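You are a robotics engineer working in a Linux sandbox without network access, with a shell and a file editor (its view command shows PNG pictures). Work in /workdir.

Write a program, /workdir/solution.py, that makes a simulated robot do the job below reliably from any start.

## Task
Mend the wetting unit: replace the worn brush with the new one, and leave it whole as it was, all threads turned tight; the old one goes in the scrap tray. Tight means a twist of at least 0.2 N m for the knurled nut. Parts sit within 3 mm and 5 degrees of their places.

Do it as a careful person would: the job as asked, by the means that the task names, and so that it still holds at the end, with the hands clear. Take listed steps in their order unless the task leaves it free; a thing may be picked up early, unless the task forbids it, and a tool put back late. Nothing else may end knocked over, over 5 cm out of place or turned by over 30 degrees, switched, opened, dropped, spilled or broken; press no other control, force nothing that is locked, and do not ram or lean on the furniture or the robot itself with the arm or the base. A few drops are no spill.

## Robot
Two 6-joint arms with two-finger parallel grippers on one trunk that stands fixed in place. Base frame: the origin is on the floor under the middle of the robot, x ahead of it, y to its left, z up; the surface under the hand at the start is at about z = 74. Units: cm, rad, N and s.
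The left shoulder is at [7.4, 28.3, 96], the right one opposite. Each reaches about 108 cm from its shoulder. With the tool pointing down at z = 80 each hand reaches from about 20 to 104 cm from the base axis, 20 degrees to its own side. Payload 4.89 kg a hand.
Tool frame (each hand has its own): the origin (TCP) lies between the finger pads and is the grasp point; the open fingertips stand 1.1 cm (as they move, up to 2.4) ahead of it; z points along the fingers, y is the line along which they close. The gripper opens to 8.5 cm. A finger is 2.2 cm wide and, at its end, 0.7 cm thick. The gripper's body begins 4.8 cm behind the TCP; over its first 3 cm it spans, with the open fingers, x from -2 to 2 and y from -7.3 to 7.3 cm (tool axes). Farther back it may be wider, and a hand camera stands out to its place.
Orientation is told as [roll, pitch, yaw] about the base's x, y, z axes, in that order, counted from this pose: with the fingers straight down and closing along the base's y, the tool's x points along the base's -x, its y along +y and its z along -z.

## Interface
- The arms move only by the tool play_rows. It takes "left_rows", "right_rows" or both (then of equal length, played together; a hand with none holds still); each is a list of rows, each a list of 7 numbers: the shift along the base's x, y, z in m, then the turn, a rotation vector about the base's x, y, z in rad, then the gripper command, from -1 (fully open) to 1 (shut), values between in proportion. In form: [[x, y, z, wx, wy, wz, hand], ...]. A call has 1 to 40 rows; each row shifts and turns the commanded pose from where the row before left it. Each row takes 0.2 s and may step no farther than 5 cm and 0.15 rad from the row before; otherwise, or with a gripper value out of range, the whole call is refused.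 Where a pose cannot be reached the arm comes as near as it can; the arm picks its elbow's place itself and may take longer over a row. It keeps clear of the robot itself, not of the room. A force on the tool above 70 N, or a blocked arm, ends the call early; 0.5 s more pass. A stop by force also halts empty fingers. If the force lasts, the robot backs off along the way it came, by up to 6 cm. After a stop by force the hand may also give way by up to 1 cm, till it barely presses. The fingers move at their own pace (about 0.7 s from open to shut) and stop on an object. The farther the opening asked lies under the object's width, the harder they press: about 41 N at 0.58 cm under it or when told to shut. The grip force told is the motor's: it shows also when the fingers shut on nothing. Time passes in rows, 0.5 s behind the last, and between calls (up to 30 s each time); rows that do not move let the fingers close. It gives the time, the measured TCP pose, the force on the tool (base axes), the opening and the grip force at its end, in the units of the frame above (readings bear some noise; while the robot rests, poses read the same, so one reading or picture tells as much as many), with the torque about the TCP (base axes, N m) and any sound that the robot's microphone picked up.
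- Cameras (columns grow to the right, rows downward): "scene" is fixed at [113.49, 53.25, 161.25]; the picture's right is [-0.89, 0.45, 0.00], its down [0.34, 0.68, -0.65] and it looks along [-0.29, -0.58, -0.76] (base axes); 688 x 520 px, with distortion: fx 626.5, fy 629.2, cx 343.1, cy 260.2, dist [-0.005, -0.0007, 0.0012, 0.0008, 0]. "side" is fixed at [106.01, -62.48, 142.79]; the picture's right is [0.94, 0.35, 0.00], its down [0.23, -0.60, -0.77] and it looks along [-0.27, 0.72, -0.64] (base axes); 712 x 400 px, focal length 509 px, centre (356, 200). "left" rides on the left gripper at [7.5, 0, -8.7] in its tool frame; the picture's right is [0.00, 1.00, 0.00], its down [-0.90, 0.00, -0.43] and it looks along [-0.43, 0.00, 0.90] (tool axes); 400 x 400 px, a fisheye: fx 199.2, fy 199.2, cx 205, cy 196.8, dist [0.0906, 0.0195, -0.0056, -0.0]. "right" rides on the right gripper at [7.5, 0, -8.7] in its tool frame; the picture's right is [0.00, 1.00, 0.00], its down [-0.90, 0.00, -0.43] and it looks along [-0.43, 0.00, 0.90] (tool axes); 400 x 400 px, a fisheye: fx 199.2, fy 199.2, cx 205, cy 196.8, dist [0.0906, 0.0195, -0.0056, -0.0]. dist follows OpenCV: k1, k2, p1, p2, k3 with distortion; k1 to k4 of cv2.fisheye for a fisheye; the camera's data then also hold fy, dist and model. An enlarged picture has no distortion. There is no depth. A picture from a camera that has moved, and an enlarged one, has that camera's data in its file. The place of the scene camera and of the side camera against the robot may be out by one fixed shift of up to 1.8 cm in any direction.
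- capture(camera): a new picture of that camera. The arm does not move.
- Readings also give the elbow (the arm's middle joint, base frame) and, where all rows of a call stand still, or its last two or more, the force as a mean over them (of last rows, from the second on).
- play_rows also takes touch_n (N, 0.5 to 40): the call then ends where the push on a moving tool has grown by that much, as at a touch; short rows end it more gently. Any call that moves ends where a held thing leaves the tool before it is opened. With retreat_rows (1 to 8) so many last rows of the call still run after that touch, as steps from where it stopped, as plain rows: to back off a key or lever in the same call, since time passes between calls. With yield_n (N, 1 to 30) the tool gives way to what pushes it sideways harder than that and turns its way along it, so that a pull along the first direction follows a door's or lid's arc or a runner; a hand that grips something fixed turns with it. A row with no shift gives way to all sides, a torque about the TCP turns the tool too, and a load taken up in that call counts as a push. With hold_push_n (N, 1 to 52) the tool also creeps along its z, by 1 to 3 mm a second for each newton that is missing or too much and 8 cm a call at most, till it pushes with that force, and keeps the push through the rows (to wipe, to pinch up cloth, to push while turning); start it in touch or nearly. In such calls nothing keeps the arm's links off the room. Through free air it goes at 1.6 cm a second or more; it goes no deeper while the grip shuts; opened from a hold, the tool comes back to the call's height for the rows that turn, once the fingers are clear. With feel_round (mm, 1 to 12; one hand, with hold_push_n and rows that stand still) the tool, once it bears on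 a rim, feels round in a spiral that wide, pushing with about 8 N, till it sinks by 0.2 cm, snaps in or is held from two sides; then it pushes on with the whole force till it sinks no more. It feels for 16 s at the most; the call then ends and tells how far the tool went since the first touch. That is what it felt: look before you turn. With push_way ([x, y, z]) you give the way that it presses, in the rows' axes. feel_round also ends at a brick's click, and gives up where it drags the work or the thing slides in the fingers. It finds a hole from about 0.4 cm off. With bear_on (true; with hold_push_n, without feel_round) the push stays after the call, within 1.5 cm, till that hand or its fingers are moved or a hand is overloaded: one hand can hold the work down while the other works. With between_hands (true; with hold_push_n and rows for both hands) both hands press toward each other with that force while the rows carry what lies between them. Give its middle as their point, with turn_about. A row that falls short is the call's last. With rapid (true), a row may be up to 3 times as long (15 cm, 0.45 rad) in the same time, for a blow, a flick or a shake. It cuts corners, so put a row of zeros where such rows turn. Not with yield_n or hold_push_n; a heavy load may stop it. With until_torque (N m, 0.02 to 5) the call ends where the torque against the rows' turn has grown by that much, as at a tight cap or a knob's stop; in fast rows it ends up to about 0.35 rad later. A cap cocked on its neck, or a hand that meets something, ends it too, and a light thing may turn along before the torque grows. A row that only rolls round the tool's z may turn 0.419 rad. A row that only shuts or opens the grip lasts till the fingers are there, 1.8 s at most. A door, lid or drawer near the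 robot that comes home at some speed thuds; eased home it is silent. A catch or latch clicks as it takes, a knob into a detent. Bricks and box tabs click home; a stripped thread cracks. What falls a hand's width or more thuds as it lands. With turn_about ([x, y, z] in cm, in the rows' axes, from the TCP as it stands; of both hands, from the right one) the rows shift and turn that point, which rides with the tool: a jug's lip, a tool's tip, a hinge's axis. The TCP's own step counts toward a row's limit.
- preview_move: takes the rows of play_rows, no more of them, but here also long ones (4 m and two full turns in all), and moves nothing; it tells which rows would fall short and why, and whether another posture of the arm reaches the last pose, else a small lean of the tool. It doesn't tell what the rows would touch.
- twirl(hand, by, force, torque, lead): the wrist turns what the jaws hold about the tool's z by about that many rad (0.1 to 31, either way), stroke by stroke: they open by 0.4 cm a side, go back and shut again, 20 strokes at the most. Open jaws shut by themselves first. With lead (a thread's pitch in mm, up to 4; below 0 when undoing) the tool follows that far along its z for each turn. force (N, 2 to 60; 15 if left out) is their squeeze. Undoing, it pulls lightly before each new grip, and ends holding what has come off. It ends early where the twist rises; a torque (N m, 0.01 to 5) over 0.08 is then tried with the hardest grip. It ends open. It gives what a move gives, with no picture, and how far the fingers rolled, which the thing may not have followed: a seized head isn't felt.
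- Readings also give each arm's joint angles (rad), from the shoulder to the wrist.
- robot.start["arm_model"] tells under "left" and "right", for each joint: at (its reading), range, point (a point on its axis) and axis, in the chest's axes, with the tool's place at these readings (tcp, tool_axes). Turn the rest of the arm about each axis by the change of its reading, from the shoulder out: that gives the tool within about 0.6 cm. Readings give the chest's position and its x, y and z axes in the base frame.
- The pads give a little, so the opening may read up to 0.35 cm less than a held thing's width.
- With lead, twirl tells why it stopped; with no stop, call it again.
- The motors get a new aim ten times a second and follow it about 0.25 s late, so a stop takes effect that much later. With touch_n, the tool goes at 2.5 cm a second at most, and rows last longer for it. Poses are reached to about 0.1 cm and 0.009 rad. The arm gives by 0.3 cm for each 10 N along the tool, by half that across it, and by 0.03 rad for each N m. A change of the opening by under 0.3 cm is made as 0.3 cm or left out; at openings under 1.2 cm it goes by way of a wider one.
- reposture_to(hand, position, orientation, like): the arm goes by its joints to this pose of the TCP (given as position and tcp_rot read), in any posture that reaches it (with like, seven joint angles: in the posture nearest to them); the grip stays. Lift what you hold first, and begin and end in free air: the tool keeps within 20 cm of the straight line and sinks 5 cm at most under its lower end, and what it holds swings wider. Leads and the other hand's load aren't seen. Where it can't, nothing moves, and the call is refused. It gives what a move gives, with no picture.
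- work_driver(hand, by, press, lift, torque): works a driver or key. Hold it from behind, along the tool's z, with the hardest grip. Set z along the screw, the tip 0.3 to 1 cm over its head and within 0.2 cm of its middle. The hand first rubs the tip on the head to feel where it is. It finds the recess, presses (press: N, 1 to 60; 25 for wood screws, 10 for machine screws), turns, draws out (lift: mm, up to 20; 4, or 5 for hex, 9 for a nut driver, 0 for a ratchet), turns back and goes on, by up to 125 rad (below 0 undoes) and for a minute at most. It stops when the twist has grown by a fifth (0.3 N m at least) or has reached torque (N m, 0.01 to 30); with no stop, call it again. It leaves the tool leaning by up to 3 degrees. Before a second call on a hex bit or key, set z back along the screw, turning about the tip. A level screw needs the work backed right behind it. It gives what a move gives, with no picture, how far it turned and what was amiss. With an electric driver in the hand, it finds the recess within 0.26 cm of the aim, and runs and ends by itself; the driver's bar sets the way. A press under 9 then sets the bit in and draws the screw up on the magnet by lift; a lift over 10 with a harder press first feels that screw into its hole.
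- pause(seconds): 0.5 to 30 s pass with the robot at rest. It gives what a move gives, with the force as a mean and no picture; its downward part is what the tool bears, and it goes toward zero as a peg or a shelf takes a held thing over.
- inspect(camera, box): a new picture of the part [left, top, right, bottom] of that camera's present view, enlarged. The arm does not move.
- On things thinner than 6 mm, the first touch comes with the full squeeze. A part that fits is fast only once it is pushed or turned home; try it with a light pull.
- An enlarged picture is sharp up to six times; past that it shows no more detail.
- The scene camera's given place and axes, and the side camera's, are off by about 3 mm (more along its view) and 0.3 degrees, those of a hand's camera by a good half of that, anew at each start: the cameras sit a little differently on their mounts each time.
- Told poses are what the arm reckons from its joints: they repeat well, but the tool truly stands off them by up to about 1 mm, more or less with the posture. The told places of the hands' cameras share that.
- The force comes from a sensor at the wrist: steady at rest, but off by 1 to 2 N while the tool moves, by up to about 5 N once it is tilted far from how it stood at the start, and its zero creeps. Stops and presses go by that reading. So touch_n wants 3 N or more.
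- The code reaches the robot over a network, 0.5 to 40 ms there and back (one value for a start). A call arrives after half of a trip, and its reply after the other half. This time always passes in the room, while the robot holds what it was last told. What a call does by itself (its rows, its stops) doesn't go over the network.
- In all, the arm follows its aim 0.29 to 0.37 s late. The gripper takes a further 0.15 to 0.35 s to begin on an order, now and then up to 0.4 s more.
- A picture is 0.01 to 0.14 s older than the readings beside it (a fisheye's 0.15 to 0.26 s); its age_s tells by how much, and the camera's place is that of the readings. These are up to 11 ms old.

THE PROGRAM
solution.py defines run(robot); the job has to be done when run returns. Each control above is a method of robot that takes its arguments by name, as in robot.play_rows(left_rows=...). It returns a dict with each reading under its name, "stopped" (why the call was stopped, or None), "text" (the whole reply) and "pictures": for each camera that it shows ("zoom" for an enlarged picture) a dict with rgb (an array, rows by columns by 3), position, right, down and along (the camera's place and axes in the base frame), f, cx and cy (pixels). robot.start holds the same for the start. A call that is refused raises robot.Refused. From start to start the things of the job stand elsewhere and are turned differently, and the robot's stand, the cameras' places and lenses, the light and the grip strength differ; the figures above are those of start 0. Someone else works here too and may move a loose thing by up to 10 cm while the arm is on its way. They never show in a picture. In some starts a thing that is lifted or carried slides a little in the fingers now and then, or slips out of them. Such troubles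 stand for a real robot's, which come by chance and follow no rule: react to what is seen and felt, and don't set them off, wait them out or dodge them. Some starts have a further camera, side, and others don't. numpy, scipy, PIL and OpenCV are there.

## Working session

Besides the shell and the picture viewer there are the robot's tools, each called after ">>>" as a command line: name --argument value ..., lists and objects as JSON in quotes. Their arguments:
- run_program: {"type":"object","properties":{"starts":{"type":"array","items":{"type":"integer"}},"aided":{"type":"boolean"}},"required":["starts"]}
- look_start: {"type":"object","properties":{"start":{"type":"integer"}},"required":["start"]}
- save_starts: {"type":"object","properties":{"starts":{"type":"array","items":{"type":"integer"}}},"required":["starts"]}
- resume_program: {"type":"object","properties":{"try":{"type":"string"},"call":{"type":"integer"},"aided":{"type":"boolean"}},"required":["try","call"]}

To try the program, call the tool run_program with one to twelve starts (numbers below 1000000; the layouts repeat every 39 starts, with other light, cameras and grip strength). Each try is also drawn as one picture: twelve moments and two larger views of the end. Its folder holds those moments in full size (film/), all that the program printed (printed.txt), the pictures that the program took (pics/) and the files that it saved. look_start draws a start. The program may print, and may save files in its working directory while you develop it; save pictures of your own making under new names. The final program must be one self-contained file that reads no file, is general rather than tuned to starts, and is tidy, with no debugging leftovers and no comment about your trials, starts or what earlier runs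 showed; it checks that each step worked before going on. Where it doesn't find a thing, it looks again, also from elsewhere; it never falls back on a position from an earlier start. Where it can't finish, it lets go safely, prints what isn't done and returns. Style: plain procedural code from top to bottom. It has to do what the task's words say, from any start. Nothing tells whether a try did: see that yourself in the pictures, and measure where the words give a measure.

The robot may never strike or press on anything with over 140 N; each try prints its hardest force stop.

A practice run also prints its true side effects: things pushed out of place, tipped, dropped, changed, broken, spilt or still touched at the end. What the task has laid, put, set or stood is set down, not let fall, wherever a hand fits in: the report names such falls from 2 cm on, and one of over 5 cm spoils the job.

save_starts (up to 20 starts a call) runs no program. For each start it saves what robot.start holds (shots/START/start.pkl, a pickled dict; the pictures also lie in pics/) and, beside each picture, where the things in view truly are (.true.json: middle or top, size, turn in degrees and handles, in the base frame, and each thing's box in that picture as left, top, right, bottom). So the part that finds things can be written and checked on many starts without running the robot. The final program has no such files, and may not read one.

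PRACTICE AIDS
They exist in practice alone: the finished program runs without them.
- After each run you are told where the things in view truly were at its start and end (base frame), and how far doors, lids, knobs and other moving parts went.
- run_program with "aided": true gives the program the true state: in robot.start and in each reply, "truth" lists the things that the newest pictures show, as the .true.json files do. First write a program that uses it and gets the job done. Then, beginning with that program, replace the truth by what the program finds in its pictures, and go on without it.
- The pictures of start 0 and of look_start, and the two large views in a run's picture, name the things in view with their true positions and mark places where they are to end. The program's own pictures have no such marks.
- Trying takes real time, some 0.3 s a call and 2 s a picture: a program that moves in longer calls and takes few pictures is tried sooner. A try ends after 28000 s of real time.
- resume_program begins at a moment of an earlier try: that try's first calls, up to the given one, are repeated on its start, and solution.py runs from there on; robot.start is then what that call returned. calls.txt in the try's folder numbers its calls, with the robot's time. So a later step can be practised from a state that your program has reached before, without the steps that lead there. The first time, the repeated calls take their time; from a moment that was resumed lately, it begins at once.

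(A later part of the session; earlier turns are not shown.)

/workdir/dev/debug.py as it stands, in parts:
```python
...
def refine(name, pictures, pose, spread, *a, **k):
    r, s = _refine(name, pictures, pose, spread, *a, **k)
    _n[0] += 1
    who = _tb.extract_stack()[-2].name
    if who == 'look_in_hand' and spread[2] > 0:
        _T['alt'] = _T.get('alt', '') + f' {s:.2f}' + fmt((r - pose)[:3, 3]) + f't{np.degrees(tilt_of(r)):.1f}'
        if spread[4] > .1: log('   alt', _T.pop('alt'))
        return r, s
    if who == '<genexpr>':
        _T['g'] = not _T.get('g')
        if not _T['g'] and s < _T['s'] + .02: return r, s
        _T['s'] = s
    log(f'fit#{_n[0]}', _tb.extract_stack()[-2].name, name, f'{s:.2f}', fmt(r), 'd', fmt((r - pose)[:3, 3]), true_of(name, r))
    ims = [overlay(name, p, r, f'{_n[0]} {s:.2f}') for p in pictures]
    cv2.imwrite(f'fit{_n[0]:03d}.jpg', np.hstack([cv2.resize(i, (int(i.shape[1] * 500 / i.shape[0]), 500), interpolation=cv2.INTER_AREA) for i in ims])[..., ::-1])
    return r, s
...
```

>>> run_program --starts '[3,4,5,12,14,15,17,18]' --aided true

```text
start 3: the program ran to its end; ended at 79 s after 53 calls; force stops 0; side effects: none; picture: runs/015_start3/film.png
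truly, at the start (base frame, cm): new brush middle [57.5, 0.8, 76.3], turned -134.0 degrees; clamp plate middle [69.0, -5.0, 77.5], turned 90.0 degrees; knurled nut middle [69.0, -10.8, 78.9], turned 90.0 degrees; knurled nut middle [69.0, 0.8, 78.9], turned 90.0 degrees; worn brush middle [69.0, -5.0, 77.5], turned 90.0 degrees; scrap tray top [79.8, 18.9, 74.4], turned 85.0 degrees; scrap tray middle [79.8, 18.9, 75.5], turned 85.0 degrees
truly, at the end (base frame, cm): new brush middle [53.8, -5.0, 76.3], turned -119.0 degrees; clamp plate middle [69.0, -5.0, 77.5], turned 90.0 degrees; knurled nut middle [69.0, -10.8, 78.9], turned 90.0 degrees; knurled nut middle [69.0, 0.8, 78.9], turned 90.0 degrees; worn brush middle [69.0, -5.0, 77.5], turned 90.0 degrees; scrap tray top [79.8, 18.9, 74.4], turned 85.0 degrees
80 The wetting unit is mended.

start 4: the program ran to its end; ended at 77 s after 51 calls; force stops 0; side effects: none; picture: runs/015_start4/film.png
truly, at the start (base frame, cm): new brush middle [82.2, -15.3, 76.3], turned 138.0 degrees; clamp plate middle [74.0, 0.0, 77.5], turned 90.0 degrees; knurled nut middle [74.0, -5.8, 78.9], turned 90.0 degrees; knurled nut middle [74.0, 5.8, 78.9], turned 90.0 degrees; worn brush middle [74.0, 0.0, 77.5], turned 90.0 degrees; scrap tray top [89.5, 18.8, 74.4], turned 100.0 degrees
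truly, at the end (base frame, cm): new brush middle [59.2, 0.3, 76.3], turned 120.0 degrees; clamp plate middle [74.0, 0.0, 77.5], turned 90.0 degrees; knurled nut middle [74.0, -5.8, 78.9], turned 90.0 degrees; knurled nut middle [74.0, 5.8, 78.9], turned 90.0 degrees; worn brush middle [74.0, 0.0, 77.5], turned 90.0 degrees; scrap tray top [89.5, 18.8, 74.4], turned 100.0 degrees
77 The wetting unit is mended.

start 5: the program ran to its end; ended at 94 s after 67 calls; force stops 0; side effects: none; picture: runs/015_start5/film.png
truly, at the start (base frame, cm): new brush middle [65.4, -22.2, 76.3], turned -124.0 degrees; clamp plate middle [74.0, -10.0, 77.5], turned 90.0 degrees; knurled nut middle [74.0, -15.8, 78.9], turned 90.0 degrees; knurled nut middle [74.0, -4.2, 78.9], turned 90.0 degrees; worn brush middle [74.0, -10.0, 77.5], turned 90.0 degrees; scrap tray top [70.6, 12.1, 74.4], turned 70.0 degrees; leaflet middle [46.9, -0.5, 87.3], turned 95.0 degrees; scrap tray middle [70.6, 12.1, 75.5], turned 70.0 degrees
truly, at the end (base frame, cm): new brush middle [86.6, -19.9, 76.3], turned -120.0 degrees; clamp plate middle [74.0, -10.0, 77.5], turned 90.0 degrees; knurled nut middle [74.0, -15.8, 78.9], turned 90.0 degrees; knurled nut middle [74.0, -4.2, 78.9], turned 90.0 degrees; worn brush middle [74.0, -10.0, 77.5], turned 90.0 degrees; scrap tray top [70.6, 12.1, 74.4], turned 70.0 degrees
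94 The wetting unit is mended.

start 12: the program ran to its end; ended at 75 s after 51 calls; force stops 0; side effects: none; picture: runs/015_start12/film.png
truly, at the start (base frame, cm): new brush middle [79.3, -3.1, 76.3], turned 102.0 degrees; clamp plate middle [69.0, -10.0, 77.5], turned 90.0 degrees; knurled nut middle [69.0, -15.8, 78.9], turned 90.0 degrees; knurled nut middle [69.0, -4.2, 78.9], turned 90.0 degrees; worn brush middle [69.0, -10.0, 77.5], turned 90.0 degrees; scrap tray top [62.8, 15.7, 74.4], turned 57.0 degrees; leaflet middle [37.8, 0.3, 87.3], turned 82.0 degrees; scrap tray middle [62.8, 15.7, 75.5], turned 57.0 degrees
truly, at the end (base frame, cm): new brush middle [54.1, -10.0, 76.3], turned 90.0 degrees; clamp plate middle [69.0, -10.0, 77.5], turned 90.0 degrees; knurled nut middle [69.0, -15.8, 78.9], turned 90.0 degrees; knurled nut middle [69.0, -4.2, 78.9], turned 90.0 degrees; worn brush middle [69.0, -10.0, 77.5], turned 90.0 degrees; scrap tray top [62.8, 15.7, 74.4], turned 57.0 degrees
75 The wetting unit is mended.

start 14: the program ran to its end; ended at 218 s after 133 calls; force stops 0; side effects: none; picture: runs/015_start14/film.png
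truly, at the start (base frame, cm): new brush middle [96.0, 1.9, 76.3], turned -111.0 degrees; clamp plate middle [79.0, 0.0, 77.5], turned 90.0 degrees; knurled nut middle [79.0, -5.8, 78.9], turned 90.0 degrees; knurled nut middle [79.0, 5.8, 78.9], turned 90.0 degrees; worn brush middle [79.0, 0.0, 77.5], turned 90.0 degrees; scrap tray top [93.4, 16.8, 74.4], turned 107.0 degrees; leaflet middle [48.7, -5.3, 87.3], turned 73.0 degrees
truly, at the end (base frame, cm): new brush middle [96.0, 1.9, 76.3], turned -111.0 degrees; clamp plate middle [79.0, 0.0, 77.5], turned 90.0 degrees; knurled nut middle [79.0, -5.8, 78.9], turned 90.0 degrees; knurled nut middle [79.0, 5.8, 78.9], turned 90.0 degrees; worn brush middle [79.0, 0.0, 77.5], turned 90.0 degrees; scrap tray top [93.4, 16.8, 74.4], turned 107.0 degrees
44 Trouble: no hand can carry the new brush from where it lies
85 Trouble: no hand can carry the new brush from where it lies
126 Trouble: no hand can carry the new brush from where it lies
168 Trouble: no hand can carry the new brush from where it lies
209 Trouble: no hand can carry the new brush from where it lies
218 The wetting unit is mended.

start 15: the program ran to its end; ended at 79 s after 51 calls; force stops 0; side effects: none; picture: runs/015_start15/film.png
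truly, at the start (base frame, cm): new brush middle [74.6, -23.9, 76.3], turned 131.0 degrees; clamp plate middle [69.0, -10.0, 77.5], turned 90.0 degrees; knurled nut middle [69.0, -15.8, 78.9], turned 90.0 degrees; knurled nut middle [69.0, -4.2, 78.9], turned 90.0 degrees; worn brush middle [69.0, -10.0, 77.5], turned 90.0 degrees; scrap tray top [65.7, 14.1, 74.4], turned 114.0 degrees; scrap tray middle [65.7, 14.1, 75.5], turned 114.0 degrees; leaflet middle [40.8, 0.7, 87.3], turned 82.0 degrees
truly, at the end (base frame, cm): new brush middle [84.0, -12.4, 76.3], turned 120.0 degrees; clamp plate middle [69.0, -10.0, 77.5], turned 90.0 degrees; knurled nut middle [69.0, -15.8, 78.9], turned 90.0 degrees; knurled nut middle [69.0, -4.2, 78.9], turned 90.0 degrees; worn brush middle [69.0, -10.0, 77.5], turned 90.0 degrees; scrap tray top [65.7, 14.1, 74.4], turned 114.0 degrees
79 The wetting unit is mended.

start 17: the program ran to its end; ended at 76 s after 51 calls; force stops 0; side effects: none; picture: runs/015_start17/film.png
truly, at the start (base frame, cm): new brush middle [88.9, -11.9, 76.3], turned -23.0 degrees; clamp plate middle [74.0, -5.0, 77.5], turned 90.0 degrees; knurled nut middle [74.0, -10.8, 78.9], turned 90.0 degrees; knurled nut middle [74.0, 0.8, 78.9], turned 90.0 degrees; worn brush middle [74.0, -5.0, 77.5], turned 90.0 degrees; scrap tray top [81.3, 22.6, 74.4], turned 80.0 degrees; leaflet middle [44.3, -2.6, 87.3], turned 73.0 degrees; scrap tray middle [81.3, 22.6, 75.5], turned 80.0 degrees
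truly, at the end (base frame, cm): new brush middle [66.4, -20.1, 76.3], turned -30.0 degrees; clamp plate middle [74.0, -5.0, 77.5], turned 90.0 degrees; knurled nut middle [74.0, -10.8, 78.9], turned 90.0 degrees; knurled nut middle [74.0, 0.8, 78.9], turned 90.0 degrees; worn brush middle [74.0, -5.0, 77.5], turned 90.0 degrees; scrap tray top [81.3, 22.6, 74.4], turned 80.0 degrees
76 The wetting unit is mended.

start 18: the program ran to its end; ended at 75 s after 51 calls; force stops 0; side effects: none; picture: runs/015_start18/film.png
truly, at the start (base frame, cm): new brush middle [88.4, -38.9, 76.3], turned 106.0 degrees; clamp plate middle [79.0, -15.0, 77.5], turned 90.0 degrees; knurled nut middle [79.0, -20.8, 78.9], turned 90.0 degrees; knurled nut middle [79.0, -9.2, 78.9], turned 90.0 degrees; worn brush middle [79.0, -15.0, 77.5], turned 90.0 degrees; scrap tray top [79.3, 13.2, 74.4], turned 70.0 degrees; leaflet middle [47.9, -11.6, 87.3], turned 83.0 degrees; scrap tray middle [79.3, 13.2, 75.5], turned 70.0 degrees
truly, at the end (base frame, cm): new brush middle [64.3, -17.4, 76.3], turned 90.0 degrees; clamp plate middle [79.0, -15.0, 77.5], turned 90.0 degrees; knurled nut middle [79.0, -20.8, 78.9], turned 90.0 degrees; knurled nut middle [79.0, -9.2, 78.9], turned 90.0 degrees; worn brush middle [79.0, -15.0, 77.5], turned 90.0 degrees; scrap tray top [79.3, 13.2, 74.4], turned 70.0 degrees; leaflet middle [47.9, -11.6, 87.3], turned 83.0 degrees
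74 The wetting unit is mended.
```

```bash
cd /workdir; for d in runs/015_*; do echo == $d; grep -E 'fit#|RESULT|-> \(0|-> \{|alt' $d/log.txt | sed 's/  */ /g; s/ t0.0//g; s/ d \[[^]]*\]//; s/ 74.00//g; s/measure_unit both nuts/U/; s/<genexpr> //; s/ cpu.*//' | cut -d' ' -f3- | grep -v fingertips | cut -c1-150 | tr '\n' ';' | sed 's/fit#[0-9]*//g; s/TRUE \[[^]]*77.5\] y90.0 t0//g'; echo; done
```

```text
== runs/015_start12
-> (0.78 <37.96 1.39 y81.0>) ;-> (0.78 <37.18 -0.36 y80.2>) ;-> (0.40 <95.57 9.73 y50.6>);-> (0.41 <101.36 3.13 y-6.3>);-> {'scene': '<69.39 -9.27 y89.8>', 'side': '<68.72 -10.44 y89.9>', 'right': '<68.78 -10.19 y90.0>', 'left': '<68.79 -9.52 y90.0>'}; U 0.73 <68.96 -10.01 79.11 y90.0> ; U 0.71 <68.99 -10.01 79.09 y89.9> ; U 0.72 <68.97 -9.97 79.07 y90.0> ; new brush 0.86 <79.37 -3.05 74.83 y102.0> TRUE [79.3, -3.1, 76.3] y102.0 t0; tray 0.55 <62.50 16.21 75.43 y57.2> ;RESULT {'leaflet': '<37.18 -0.36 y80.2>', 'unit': '<68.98 -9.99 73.93 y90.0>'}; new brush 0.64 <79.26 -3.09 74.83 y-77.2> TRUE [79.3, -3.1, 76.3] y102.0 t0; new brush 0.76 <79.32 -3.09 74.68 y102.2 t5.1> TRUE [79.3, -3.1, 76.3] y102.0 t0; locate new brush 0.82 <79.31 -3.09 74.83 y102.0> TRUE [79.3, -3.1, 76.3] y102.0 t0; look_in_hand new brush 0.79 <54.14 -10.17 76.18 y89.9 t0.1> TRUE [54.1, -10.1, 77.7] y90.0 t1;alt 0.83[-0. 0.11 -0.12]t0.1 0.86[-0. 0.08 -0.1 ]t1.1 0.86[-0. 0.08 -0.1 ]t1.1; locate new brush 0.83 <54.09 -10.02 74.83 y89.9> TRUE [54.1, -10.0, 76.3] y90.0 t0;
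== runs/015_start14
-> (0.75 <49.26 -4.31 y71.5>) ;-> (0.79 <47.66 -5.82 y70.7>) ;-> (0.37 <96.14 11.99 y50.5>);-> (0.49 <23.13 22.61 y119.8>);-> {'scene': '<79.51 0.52 y89.9>', 'right': '<78.66 -0.11 y90.1>', 'left': '<78.93 0.33 y89.8>'}; U 0.74 <79.02 -0.03 79.09 y90.1> ; U 0.69 <78.99 -0.03 79.12 y90.0> ; U 0.71 <79.01 -0.03 79.12 y90.0> ; new brush 0.62 <96.19 1.83 74.87 y68.1> TRUE [96.0, 1.9, 76.3] y-111.0 t0; tray 0.65 <93.60 17.20 75.47 y-72.9> ;RESULT {'leaflet': '<47.66 -5.82 y70.7>', 'unit': '<79.00 -0.03 73.97 y90.0>'}; new brush 0.62 <96.05 1.82 74.87 y-111.5> TRUE [96.0, 1.9, 76.3] y-111.0 t0; new brush 0.61 <96.02 1.82 74.94 y68.5 t0.1> TRUE [96.0, 1.9, 76.3] y-111.0 t0;-> (0.75 <48.74 -4.92 y71.8>) ;-> (0.44 <29.12 57.56 y177.2>) ;-> (0.36 <95.87 11.70 y52.1>) ;-> (0.41 <109.41 19.47 y23.1>) ;-> {'scene': '<79.01 -0.06 y89.8>', 'right': '<78.74 -0.12 y90.7>', 'left': '<79.00 -0.01 y90.0>'}; U 0.74 <78.93 -0.03 79.08 y90.3> ; U 0.70 <78.98 -0.01 79.07 y90.1> ; U 0.71 <78.98 0.05 79.07 y90.1> ; new brush 0.62 <96.16 1.91 74.82 y68.2> TRUE [96.0, 1.9, 76.3] y-111.0 t0; tray 0.62 <93.55 17.26 75.42 y-72.7> ;RESULT {'leaflet': '<48.74 -4.92 y71.8>', 'unit': '<78.98 0.02 73.92 y90.1>'}; new brush 0.63 <96.05 1.83 74.82 y68.3> TRUE [96.0, 1.9, 76.3] y-111.0 t0; new brush 0.63 <96.00 1.85 74.85 y-110.1 t8.4> TRUE [96.0, 1.9, 76.3] y-111.0 t0;-> (0.75 <48.65 -5.13 y71.3>) ;-> (0.44 <29.01 57.55 y177.1>) ;-> (0.41 <23.74 -25.31 y-114.9>) ;-> (0.40 <109.26 19.62 y23.5>) ;-> {'scene': '<78.99 -0.03 y89.8>', 'left': '<78.98 -0.02 y89.9>'}; U 0.73 <78.98 -0.01 79.07 y90.1> ; U 0.69 <78.99 -0.02 79.07 y90.2> ; U 0.70 <78.99 0.03 79.08 y90.1> ; new brush 0.62 <96.14 1.88 74.82 y68.3> TRUE [96.0, 1.9, 76.3] y-111.0 t0; tray 0.61 <93.62 17.26 75.42 y107.3> ;RESULT {'leaflet':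 '<48.65 -5.13 y71.3>', 'unit': '<78.99 0.01 73.92 y90.2>'}; new brush 0.63 <96.04 1.83 74.82 y68.3> TRUE [96.0, 1.9, 76.3] y-111.0 t0; new brush 0.62 <96.05 1.82 74.83 y69.1 t5.1> TRUE [96.0, 1.9, 76.3] y-111.0 t0;-> (0.75 <48.70 -5.14 y70.9>) ;-> (0.44 <29.34 57.53 y177.0>) ;-> (0.40 <24.08 -25.54 y-114.1>) ;-> (0.41 <110.81 20.61 y24.8>) ;-> {'scene': '<79.01 -0.04 y89.8>', 'right': '<78.68 -0.13 y90.6>', 'left': '<79.00 0.03 y90.0>'}; U 0.74 <78.94 -0.03 79.10 y90.2> ; U 0.70 <78.99 -0.02 79.04 y90.1> ; U 0.70 <78.98 0.04 79.05 y90.2> ; new brush 0.62 <96.14 1.91 74.80 y-111.7> TRUE [96.0, 1.9, 76.3] y-111.0 t0; tray 0.59 <93.60 17.26 75.40 y107.3> ;RESULT {'leaflet': '<48.70 -5.14 y70.9>', 'unit': '<78.99 0.01 73.90 y90.2>'}; new brush 0.63 <96.07 1.81 74.80 y-111.6> TRUE [96.0, 1.9, 76.3] y-111.0 t0; new brush 0.63 <96.04 1.82 74.86 y-111.5 t1.0> TRUE [96.0, 1.9, 76.3] y-111.0 t0;-> (0.75 <48.76 -5.15 y71.1>) ;-> (0.44 <29.21 57.57 y177.2>) ;-> (0.40 <23.71 -24.99 y-115.6>) ;-> (0.41 <110.99 19.37 y16.0>) ;-> {'scene': '<79.01 -0.05 y89.8>', 'right': '<78.69 -0.09 y89.9>', 'left': '<79.00 -0.02 y90.0>'}; U 0.73 <78.96 -0.03 79.07 y90.2> ; U 0.69 <78.97 -0.01 79.05 y90.0> ; U 0.71 <78.98 0.03 79.08 y90.1> ; new brush 0.62 <96.11 1.91 74.81 y-111.7> TRUE [96.0, 1.9, 76.3] y-111.0 t0; tray 0.56 <93.48 17.22 75.41 y-72.7> ;RESULT {'leaflet': '<48.76 -5.15 y71.1>', 'unit': '<78.98 0.01 73.91 y90.1>'}; new brush 0.61 <96.07 1.80 74.81 y-111.6> TRUE [96.0, 1.9, 76.3] y-111.0 t0; new brush 0.62 <96.04 1.80 74.88 y69.3 t3.3> TRUE [96.0, 1.9, 76.3] y-111.0 t0;
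== runs/015_start15
-> (0.78 <39.68 -0.23 y80.9>) ;-> (0.75 <40.72 1.85 y81.5>) ;-> (0.44 <29.96 0.26 y81.4>) ;-> (0.40 <102.49 0.15 y-9.0>);-> {'scene': '<68.21 -10.78 y90.0>', 'side': '<69.21 -9.34 y90.0>', 'left': '<69.24 -9.70 y90.4>'}; U 0.72 <69.00 -10.01 79.08 y89.9> ; U 0.70 <69.03 -10.02 79.09 y89.8> ; U 0.71 <69.04 -10.02 79.11 y89.9> ; new brush 0.67 <74.67 -24.18 74.85 y130.6> TRUE [74.6, -23.9, 76.3] y131.0 t0; tray 0.57 <65.74 14.46 75.45 y114.4> ;RESULT {'leaflet': '<39.68 -0.23 y80.9>', 'unit': '<69.03 -10.02 73.95 y89.8>'}; new brush 0.69 <74.55 -23.94 74.85 y130.8> TRUE [74.6, -23.9, 76.3] y131.0 t0; new brush 0.71 <74.54 -23.94 74.78 y130.6 t1.6> TRUE [74.6, -23.9, 76.3] y131.0 t0; locate new brush 0.83 <74.56 -23.97 74.85 y130.3> TRUE [74.6, -23.9, 76.3] y131.0 t0; look_in_hand new brush 0.75 <84.01 -12.58 76.06 y119.7 t0.3> TRUE [84.0, -12.5, 77.5] y120.0 t0;alt 0.79[-0.01 0.01 -0.13]t0.3 0.81[ 0.01 -0.01 -0.07]t0.9 0.81[ 0.01 -0.01 -0.07]t1.0; locate new brush 0.83 <83.98 -12.45 74.85 y119.9> TRUE [84.0, -12.4, 76.3] y120.0 t0;
== runs/015_start17
-> (0.80 <44.11 -4.45 y72.1>) ;-> (0.63 <44.63 -2.23 y71.9>) ;-> (0.40 <32.18 -0.75 y74.2>);-> (0.49 <21.23 21.01 y129.7>);-> {'scene': '<74.08 -6.23 y90.2>', 'side': '<74.28 -4.80 y90.3>', 'right': '<73.54 -5.27 y89.7>'}; U 0.75 <73.95 -5.12 79.07 y90.2> ; U 0.71 <73.98 -5.10 79.00 y90.1> ; U 0.73 <74.00 -5.05 79.04 y90.2> ; new brush 0.68 <89.16 -12.04 74.77 y-22.3> TRUE [88.9, -11.9, 76.3] y-23.0 t0; tray 0.51 <81.29 22.85 75.37 y-99.9> ;RESULT {'leaflet': '<44.11 -4.45 y72.1>', 'unit': '<73.99 -5.08 73.87 y90.2>'}; new brush 0.74 <88.93 -11.97 74.77 y-22.2> TRUE [88.9, -11.9, 76.3] y-23.0 t0; new brush 0.77 <88.93 -11.98 74.61 y157.7 t1.5> TRUE [88.9, -11.9, 76.3] y-23.0 t0; locate new brush 0.77 <88.69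 -11.93 74.77 y-22.7> TRUE [88.9, -11.9, 76.3] y-23.0 t0; look_in_hand new brush 0.79 <66.50 -20.11 76.00 y-30.2 t0.2> TRUE [66.5, -20.0, 77.6] y-30.0 t1;alt 0.79[ 0.18 -0.11 -0.01]t0.2 0.81[ 0.19 -0.11 -0.05]t1.3 0.81[ 0.19 -0.11 -0.05]t1.3; locate new brush 0.78 <66.20 -20.11 74.77 y-30.2> TRUE [66.4, -20.1, 76.3] y-30.0 t0;
== runs/015_start18
-> (0.78 <47.56 -13.33 y82.3>) ;-> (0.80 <47.41 -10.33 y80.7>) ;-> (0.41 <39.44 -16.84 y74.6>);-> (0.50 <23.06 22.30 y119.3>);-> {'side': '<79.01 -14.27 y89.6>'}; U 0.72 <79.01 -14.93 79.17 y90.2> ; U 0.69 <79.05 -14.95 79.18 y90.2> ; U 0.70 <79.04 -14.88 79.20 y90.3> ; new brush 0.65 <88.61 -40.65 74.94 y106.0> TRUE [88.4, -38.9, 76.3] y106.0 t0; tray 0.51 <79.62 12.46 75.54 y70.0> ;RESULT {'leaflet': '<47.41 -10.33 y80.7>', 'unit': '<79.04 -14.91 74.04 y90.2>'}; new brush 0.72 <88.42 -38.85 74.94 y106.6> TRUE [88.4, -38.9, 76.3] y106.0 t0; new brush 0.74 <88.42 -38.84 74.93 y106.7 t1.8> TRUE [88.4, -38.9, 76.3] y106.0 t0; locate new brush 0.82 <88.42 -38.87 74.94 y106.6> TRUE [88.4, -38.9, 76.3] y106.0 t0; look_in_hand new brush 0.57 <64.23 -17.37 76.35 y90.0 t0.2> ;alt 0.81[-0. 0.03 -0.39]t0.2 0.84[-0. 0.02 -0.38]t1.5 0.84[-0. 0.02 -0.38]t1.5; locate new brush 0.83 <64.31 -17.32 74.94 y90.2> TRUE [64.3, -17.4, 76.3] y90.0 t0;
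== runs/015_start3
-> (0.79 <32.16 -9.68 y86.4>) ;-> (0.59 <31.25 -7.79 y86.7>) ;-> (0.39 <95.34 11.14 y51.1>);-> (0.41 <101.55 1.44 y-7.6>) ;-> {'scene': '<67.92 -5.01 y90.0>', 'side': '<67.55 -4.07 y90.0>'}; U 0.71 <68.98 -5.00 79.09 y90.1> ; U 0.68 <69.01 -5.01 79.08 y90.1> ; U 0.70 <68.98 -4.96 79.07 y90.2> ; new brush 0.89 <57.32 0.77 74.82 y45.9> TRUE [57.5, 0.8, 76.3] y-134.0 t0; tray 0.47 <79.97 19.02 75.42 y85.0> ; tray 0.52 <79.90 19.24 75.42 y85.3> ;RESULT {'leaflet': '<32.16 -9.68 y86.4>', 'unit': '<69.00 -4.98 73.92 y90.1>'}; new brush 0.63 <57.48 0.80 74.82 y-135.3> TRUE [57.5, 0.8, 76.3] y-134.0 t0; new brush 0.65 <57.52 0.74 75.29 y-135.2 t171.5> TRUE [57.5, 0.8, 76.3] y-134.0 t0; new brush 0.69 <57.57 0.70 74.80 y-134.3 t6.1> TRUE [57.5, 0.8, 76.3] y-134.0 t0; locate new brush 0.77 <57.45 0.59 74.80 y-134.4 t6.1> TRUE [57.5, 0.8, 76.3] y-134.0 t0; look_in_hand new brush 0.60 <53.91 -4.83 76.18 y-120.0 t0.3> TRUE [54.0, -4.9, 77.7] y-120.0 t6;alt 0.66[ 0.01 0.02 -0.28]t0.3 0.65[ 0.01 0.01 -0.33]t0.8 0.65[ 0.01 0.01 -0.33]t0.7; locate new brush 0.79 <53.70 -5.13 74.82 y-119.2> TRUE [53.8, -5.0, 76.3] y-119.0 t0;
== runs/015_start4
-> (0.78 <38.59 0.70 y89.4>) ;-> (0.81 <40.00 2.88 y89.1>) ;-> (0.49 <31.64 0.82 y83.1>);-> (0.48 <21.18 21.47 y128.0>);-> {'scene': '<72.45 -0.65 y89.8>', 'side': '<73.33 0.95 y90.0>', 'right': '<74.02 0.17 y89.5>', 'left': '<73.93 0.38 y90.3>'}; U 0.74 <74.09 0.05 79.08 y90.0> ; U 0.70 <74.02 0.05 79.09 y90.0> ; U 0.73 <74.03 0.04 79.11 y90.1> ; new brush 0.68 <82.31 -15.69 74.85 y-42.0> TRUE [82.2, -15.3, 76.3] y138.0 t0; tray 0.55 <89.90 19.12 75.45 y-80.4> ;RESULT {'leaflet': '<40.00 2.88 y89.1>', 'unit': '<74.02 0.05 73.95 y90.0>'}; new brush 0.73 <82.15 -15.24 74.85 y138.6> TRUE [82.2, -15.3, 76.3] y138.0 t0; new brush 0.76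 <82.14 -15.24 74.78 y138.6 t1.7> TRUE [82.2, -15.3, 76.3] y138.0 t0; locate new brush 0.79 <82.29 -15.39 74.85 y-41.5> TRUE [82.2, -15.3, 76.3] y138.0 t0; look_in_hand new brush 0.73 <59.04 0.32 76.00 y-60.0> TRUE [59.0, 0.4, 77.5] y120.0 t1;alt 0.77[-0.05 0.08 -0.15]t0.0 0.80[-0.05 0.09 -0.15]t1.7 0.80[-0.05 0.09 -0.15]t1.7; locate new brush 0.82 <59.21 0.23 74.85 y-60.0> TRUE [59.2, 0.3, 76.3] y120.0 t0;
== runs/015_start5
-> (0.79 <45.50 0.22 y94.0>) ;-> (0.79 <45.74 -1.77 y93.6>) ;-> (0.43 <47.03 -0.25 y95.6>) ;-> (0.39 <104.36 -0.84 y-9.4>) ;-> {'scene': '<73.21 -9.51 y89.9>'}; U 0.73 <74.01 -9.93 79.04 y90.2> ; U 0.72 <73.98 -9.92 79.09 y89.9> ; U 0.73 <73.97 -9.89 79.08 y90.1> ; new brush 0.71 <65.15 -22.29 74.83 y56.1> TRUE [65.4, -22.2, 76.3] y-124.0 t0; tray 0.46 <70.11 12.49 75.43 y-109.8> ; tray 0.49 <69.68 11.64 75.43 y70.2> ; tray 0.46 <70.41 11.60 75.43 y-110.0> ; tray 0.42 <70.87 11.66 75.43 y-109.2> ; tray 0.48 <70.72 12.13 75.43 y-109.7> TRUE [70.6, 12.1, 75.5] y70.0 t0;RESULT {'leaflet': '<45.74 -1.77 y93.6>', 'unit': '<73.97 -9.90 73.93 y90.0>'}; new brush 0.69 <65.43 -22.18 74.83 y56.0> TRUE [65.4, -22.2, 76.3] y-124.0 t0; new brush 0.74 <65.41 -22.18 74.78 y-123.9 t3.3> TRUE [65.4, -22.2, 76.3] y-124.0 t0; locate new brush 0.82 <65.37 -22.13 74.83 y56.1> TRUE [65.4, -22.2, 76.3] y-124.0 t0; look_in_hand new brush 0.77 <86.55 -19.80 76.12 y59.9 t0.1> TRUE [86.6, -19.9, 77.7] y-120.0 t0;alt 0.78[ 0.01 0.01 -0.05]t0.1 0.82[ 0. 0. -0.06]t1.3 0.82[ 0. 0. -0.06]t1.3; locate new brush 0.84 <86.61 -19.89 74.83 y59.9> TRUE [86.6, -19.9, 76.3] y-120.0 t0;
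```

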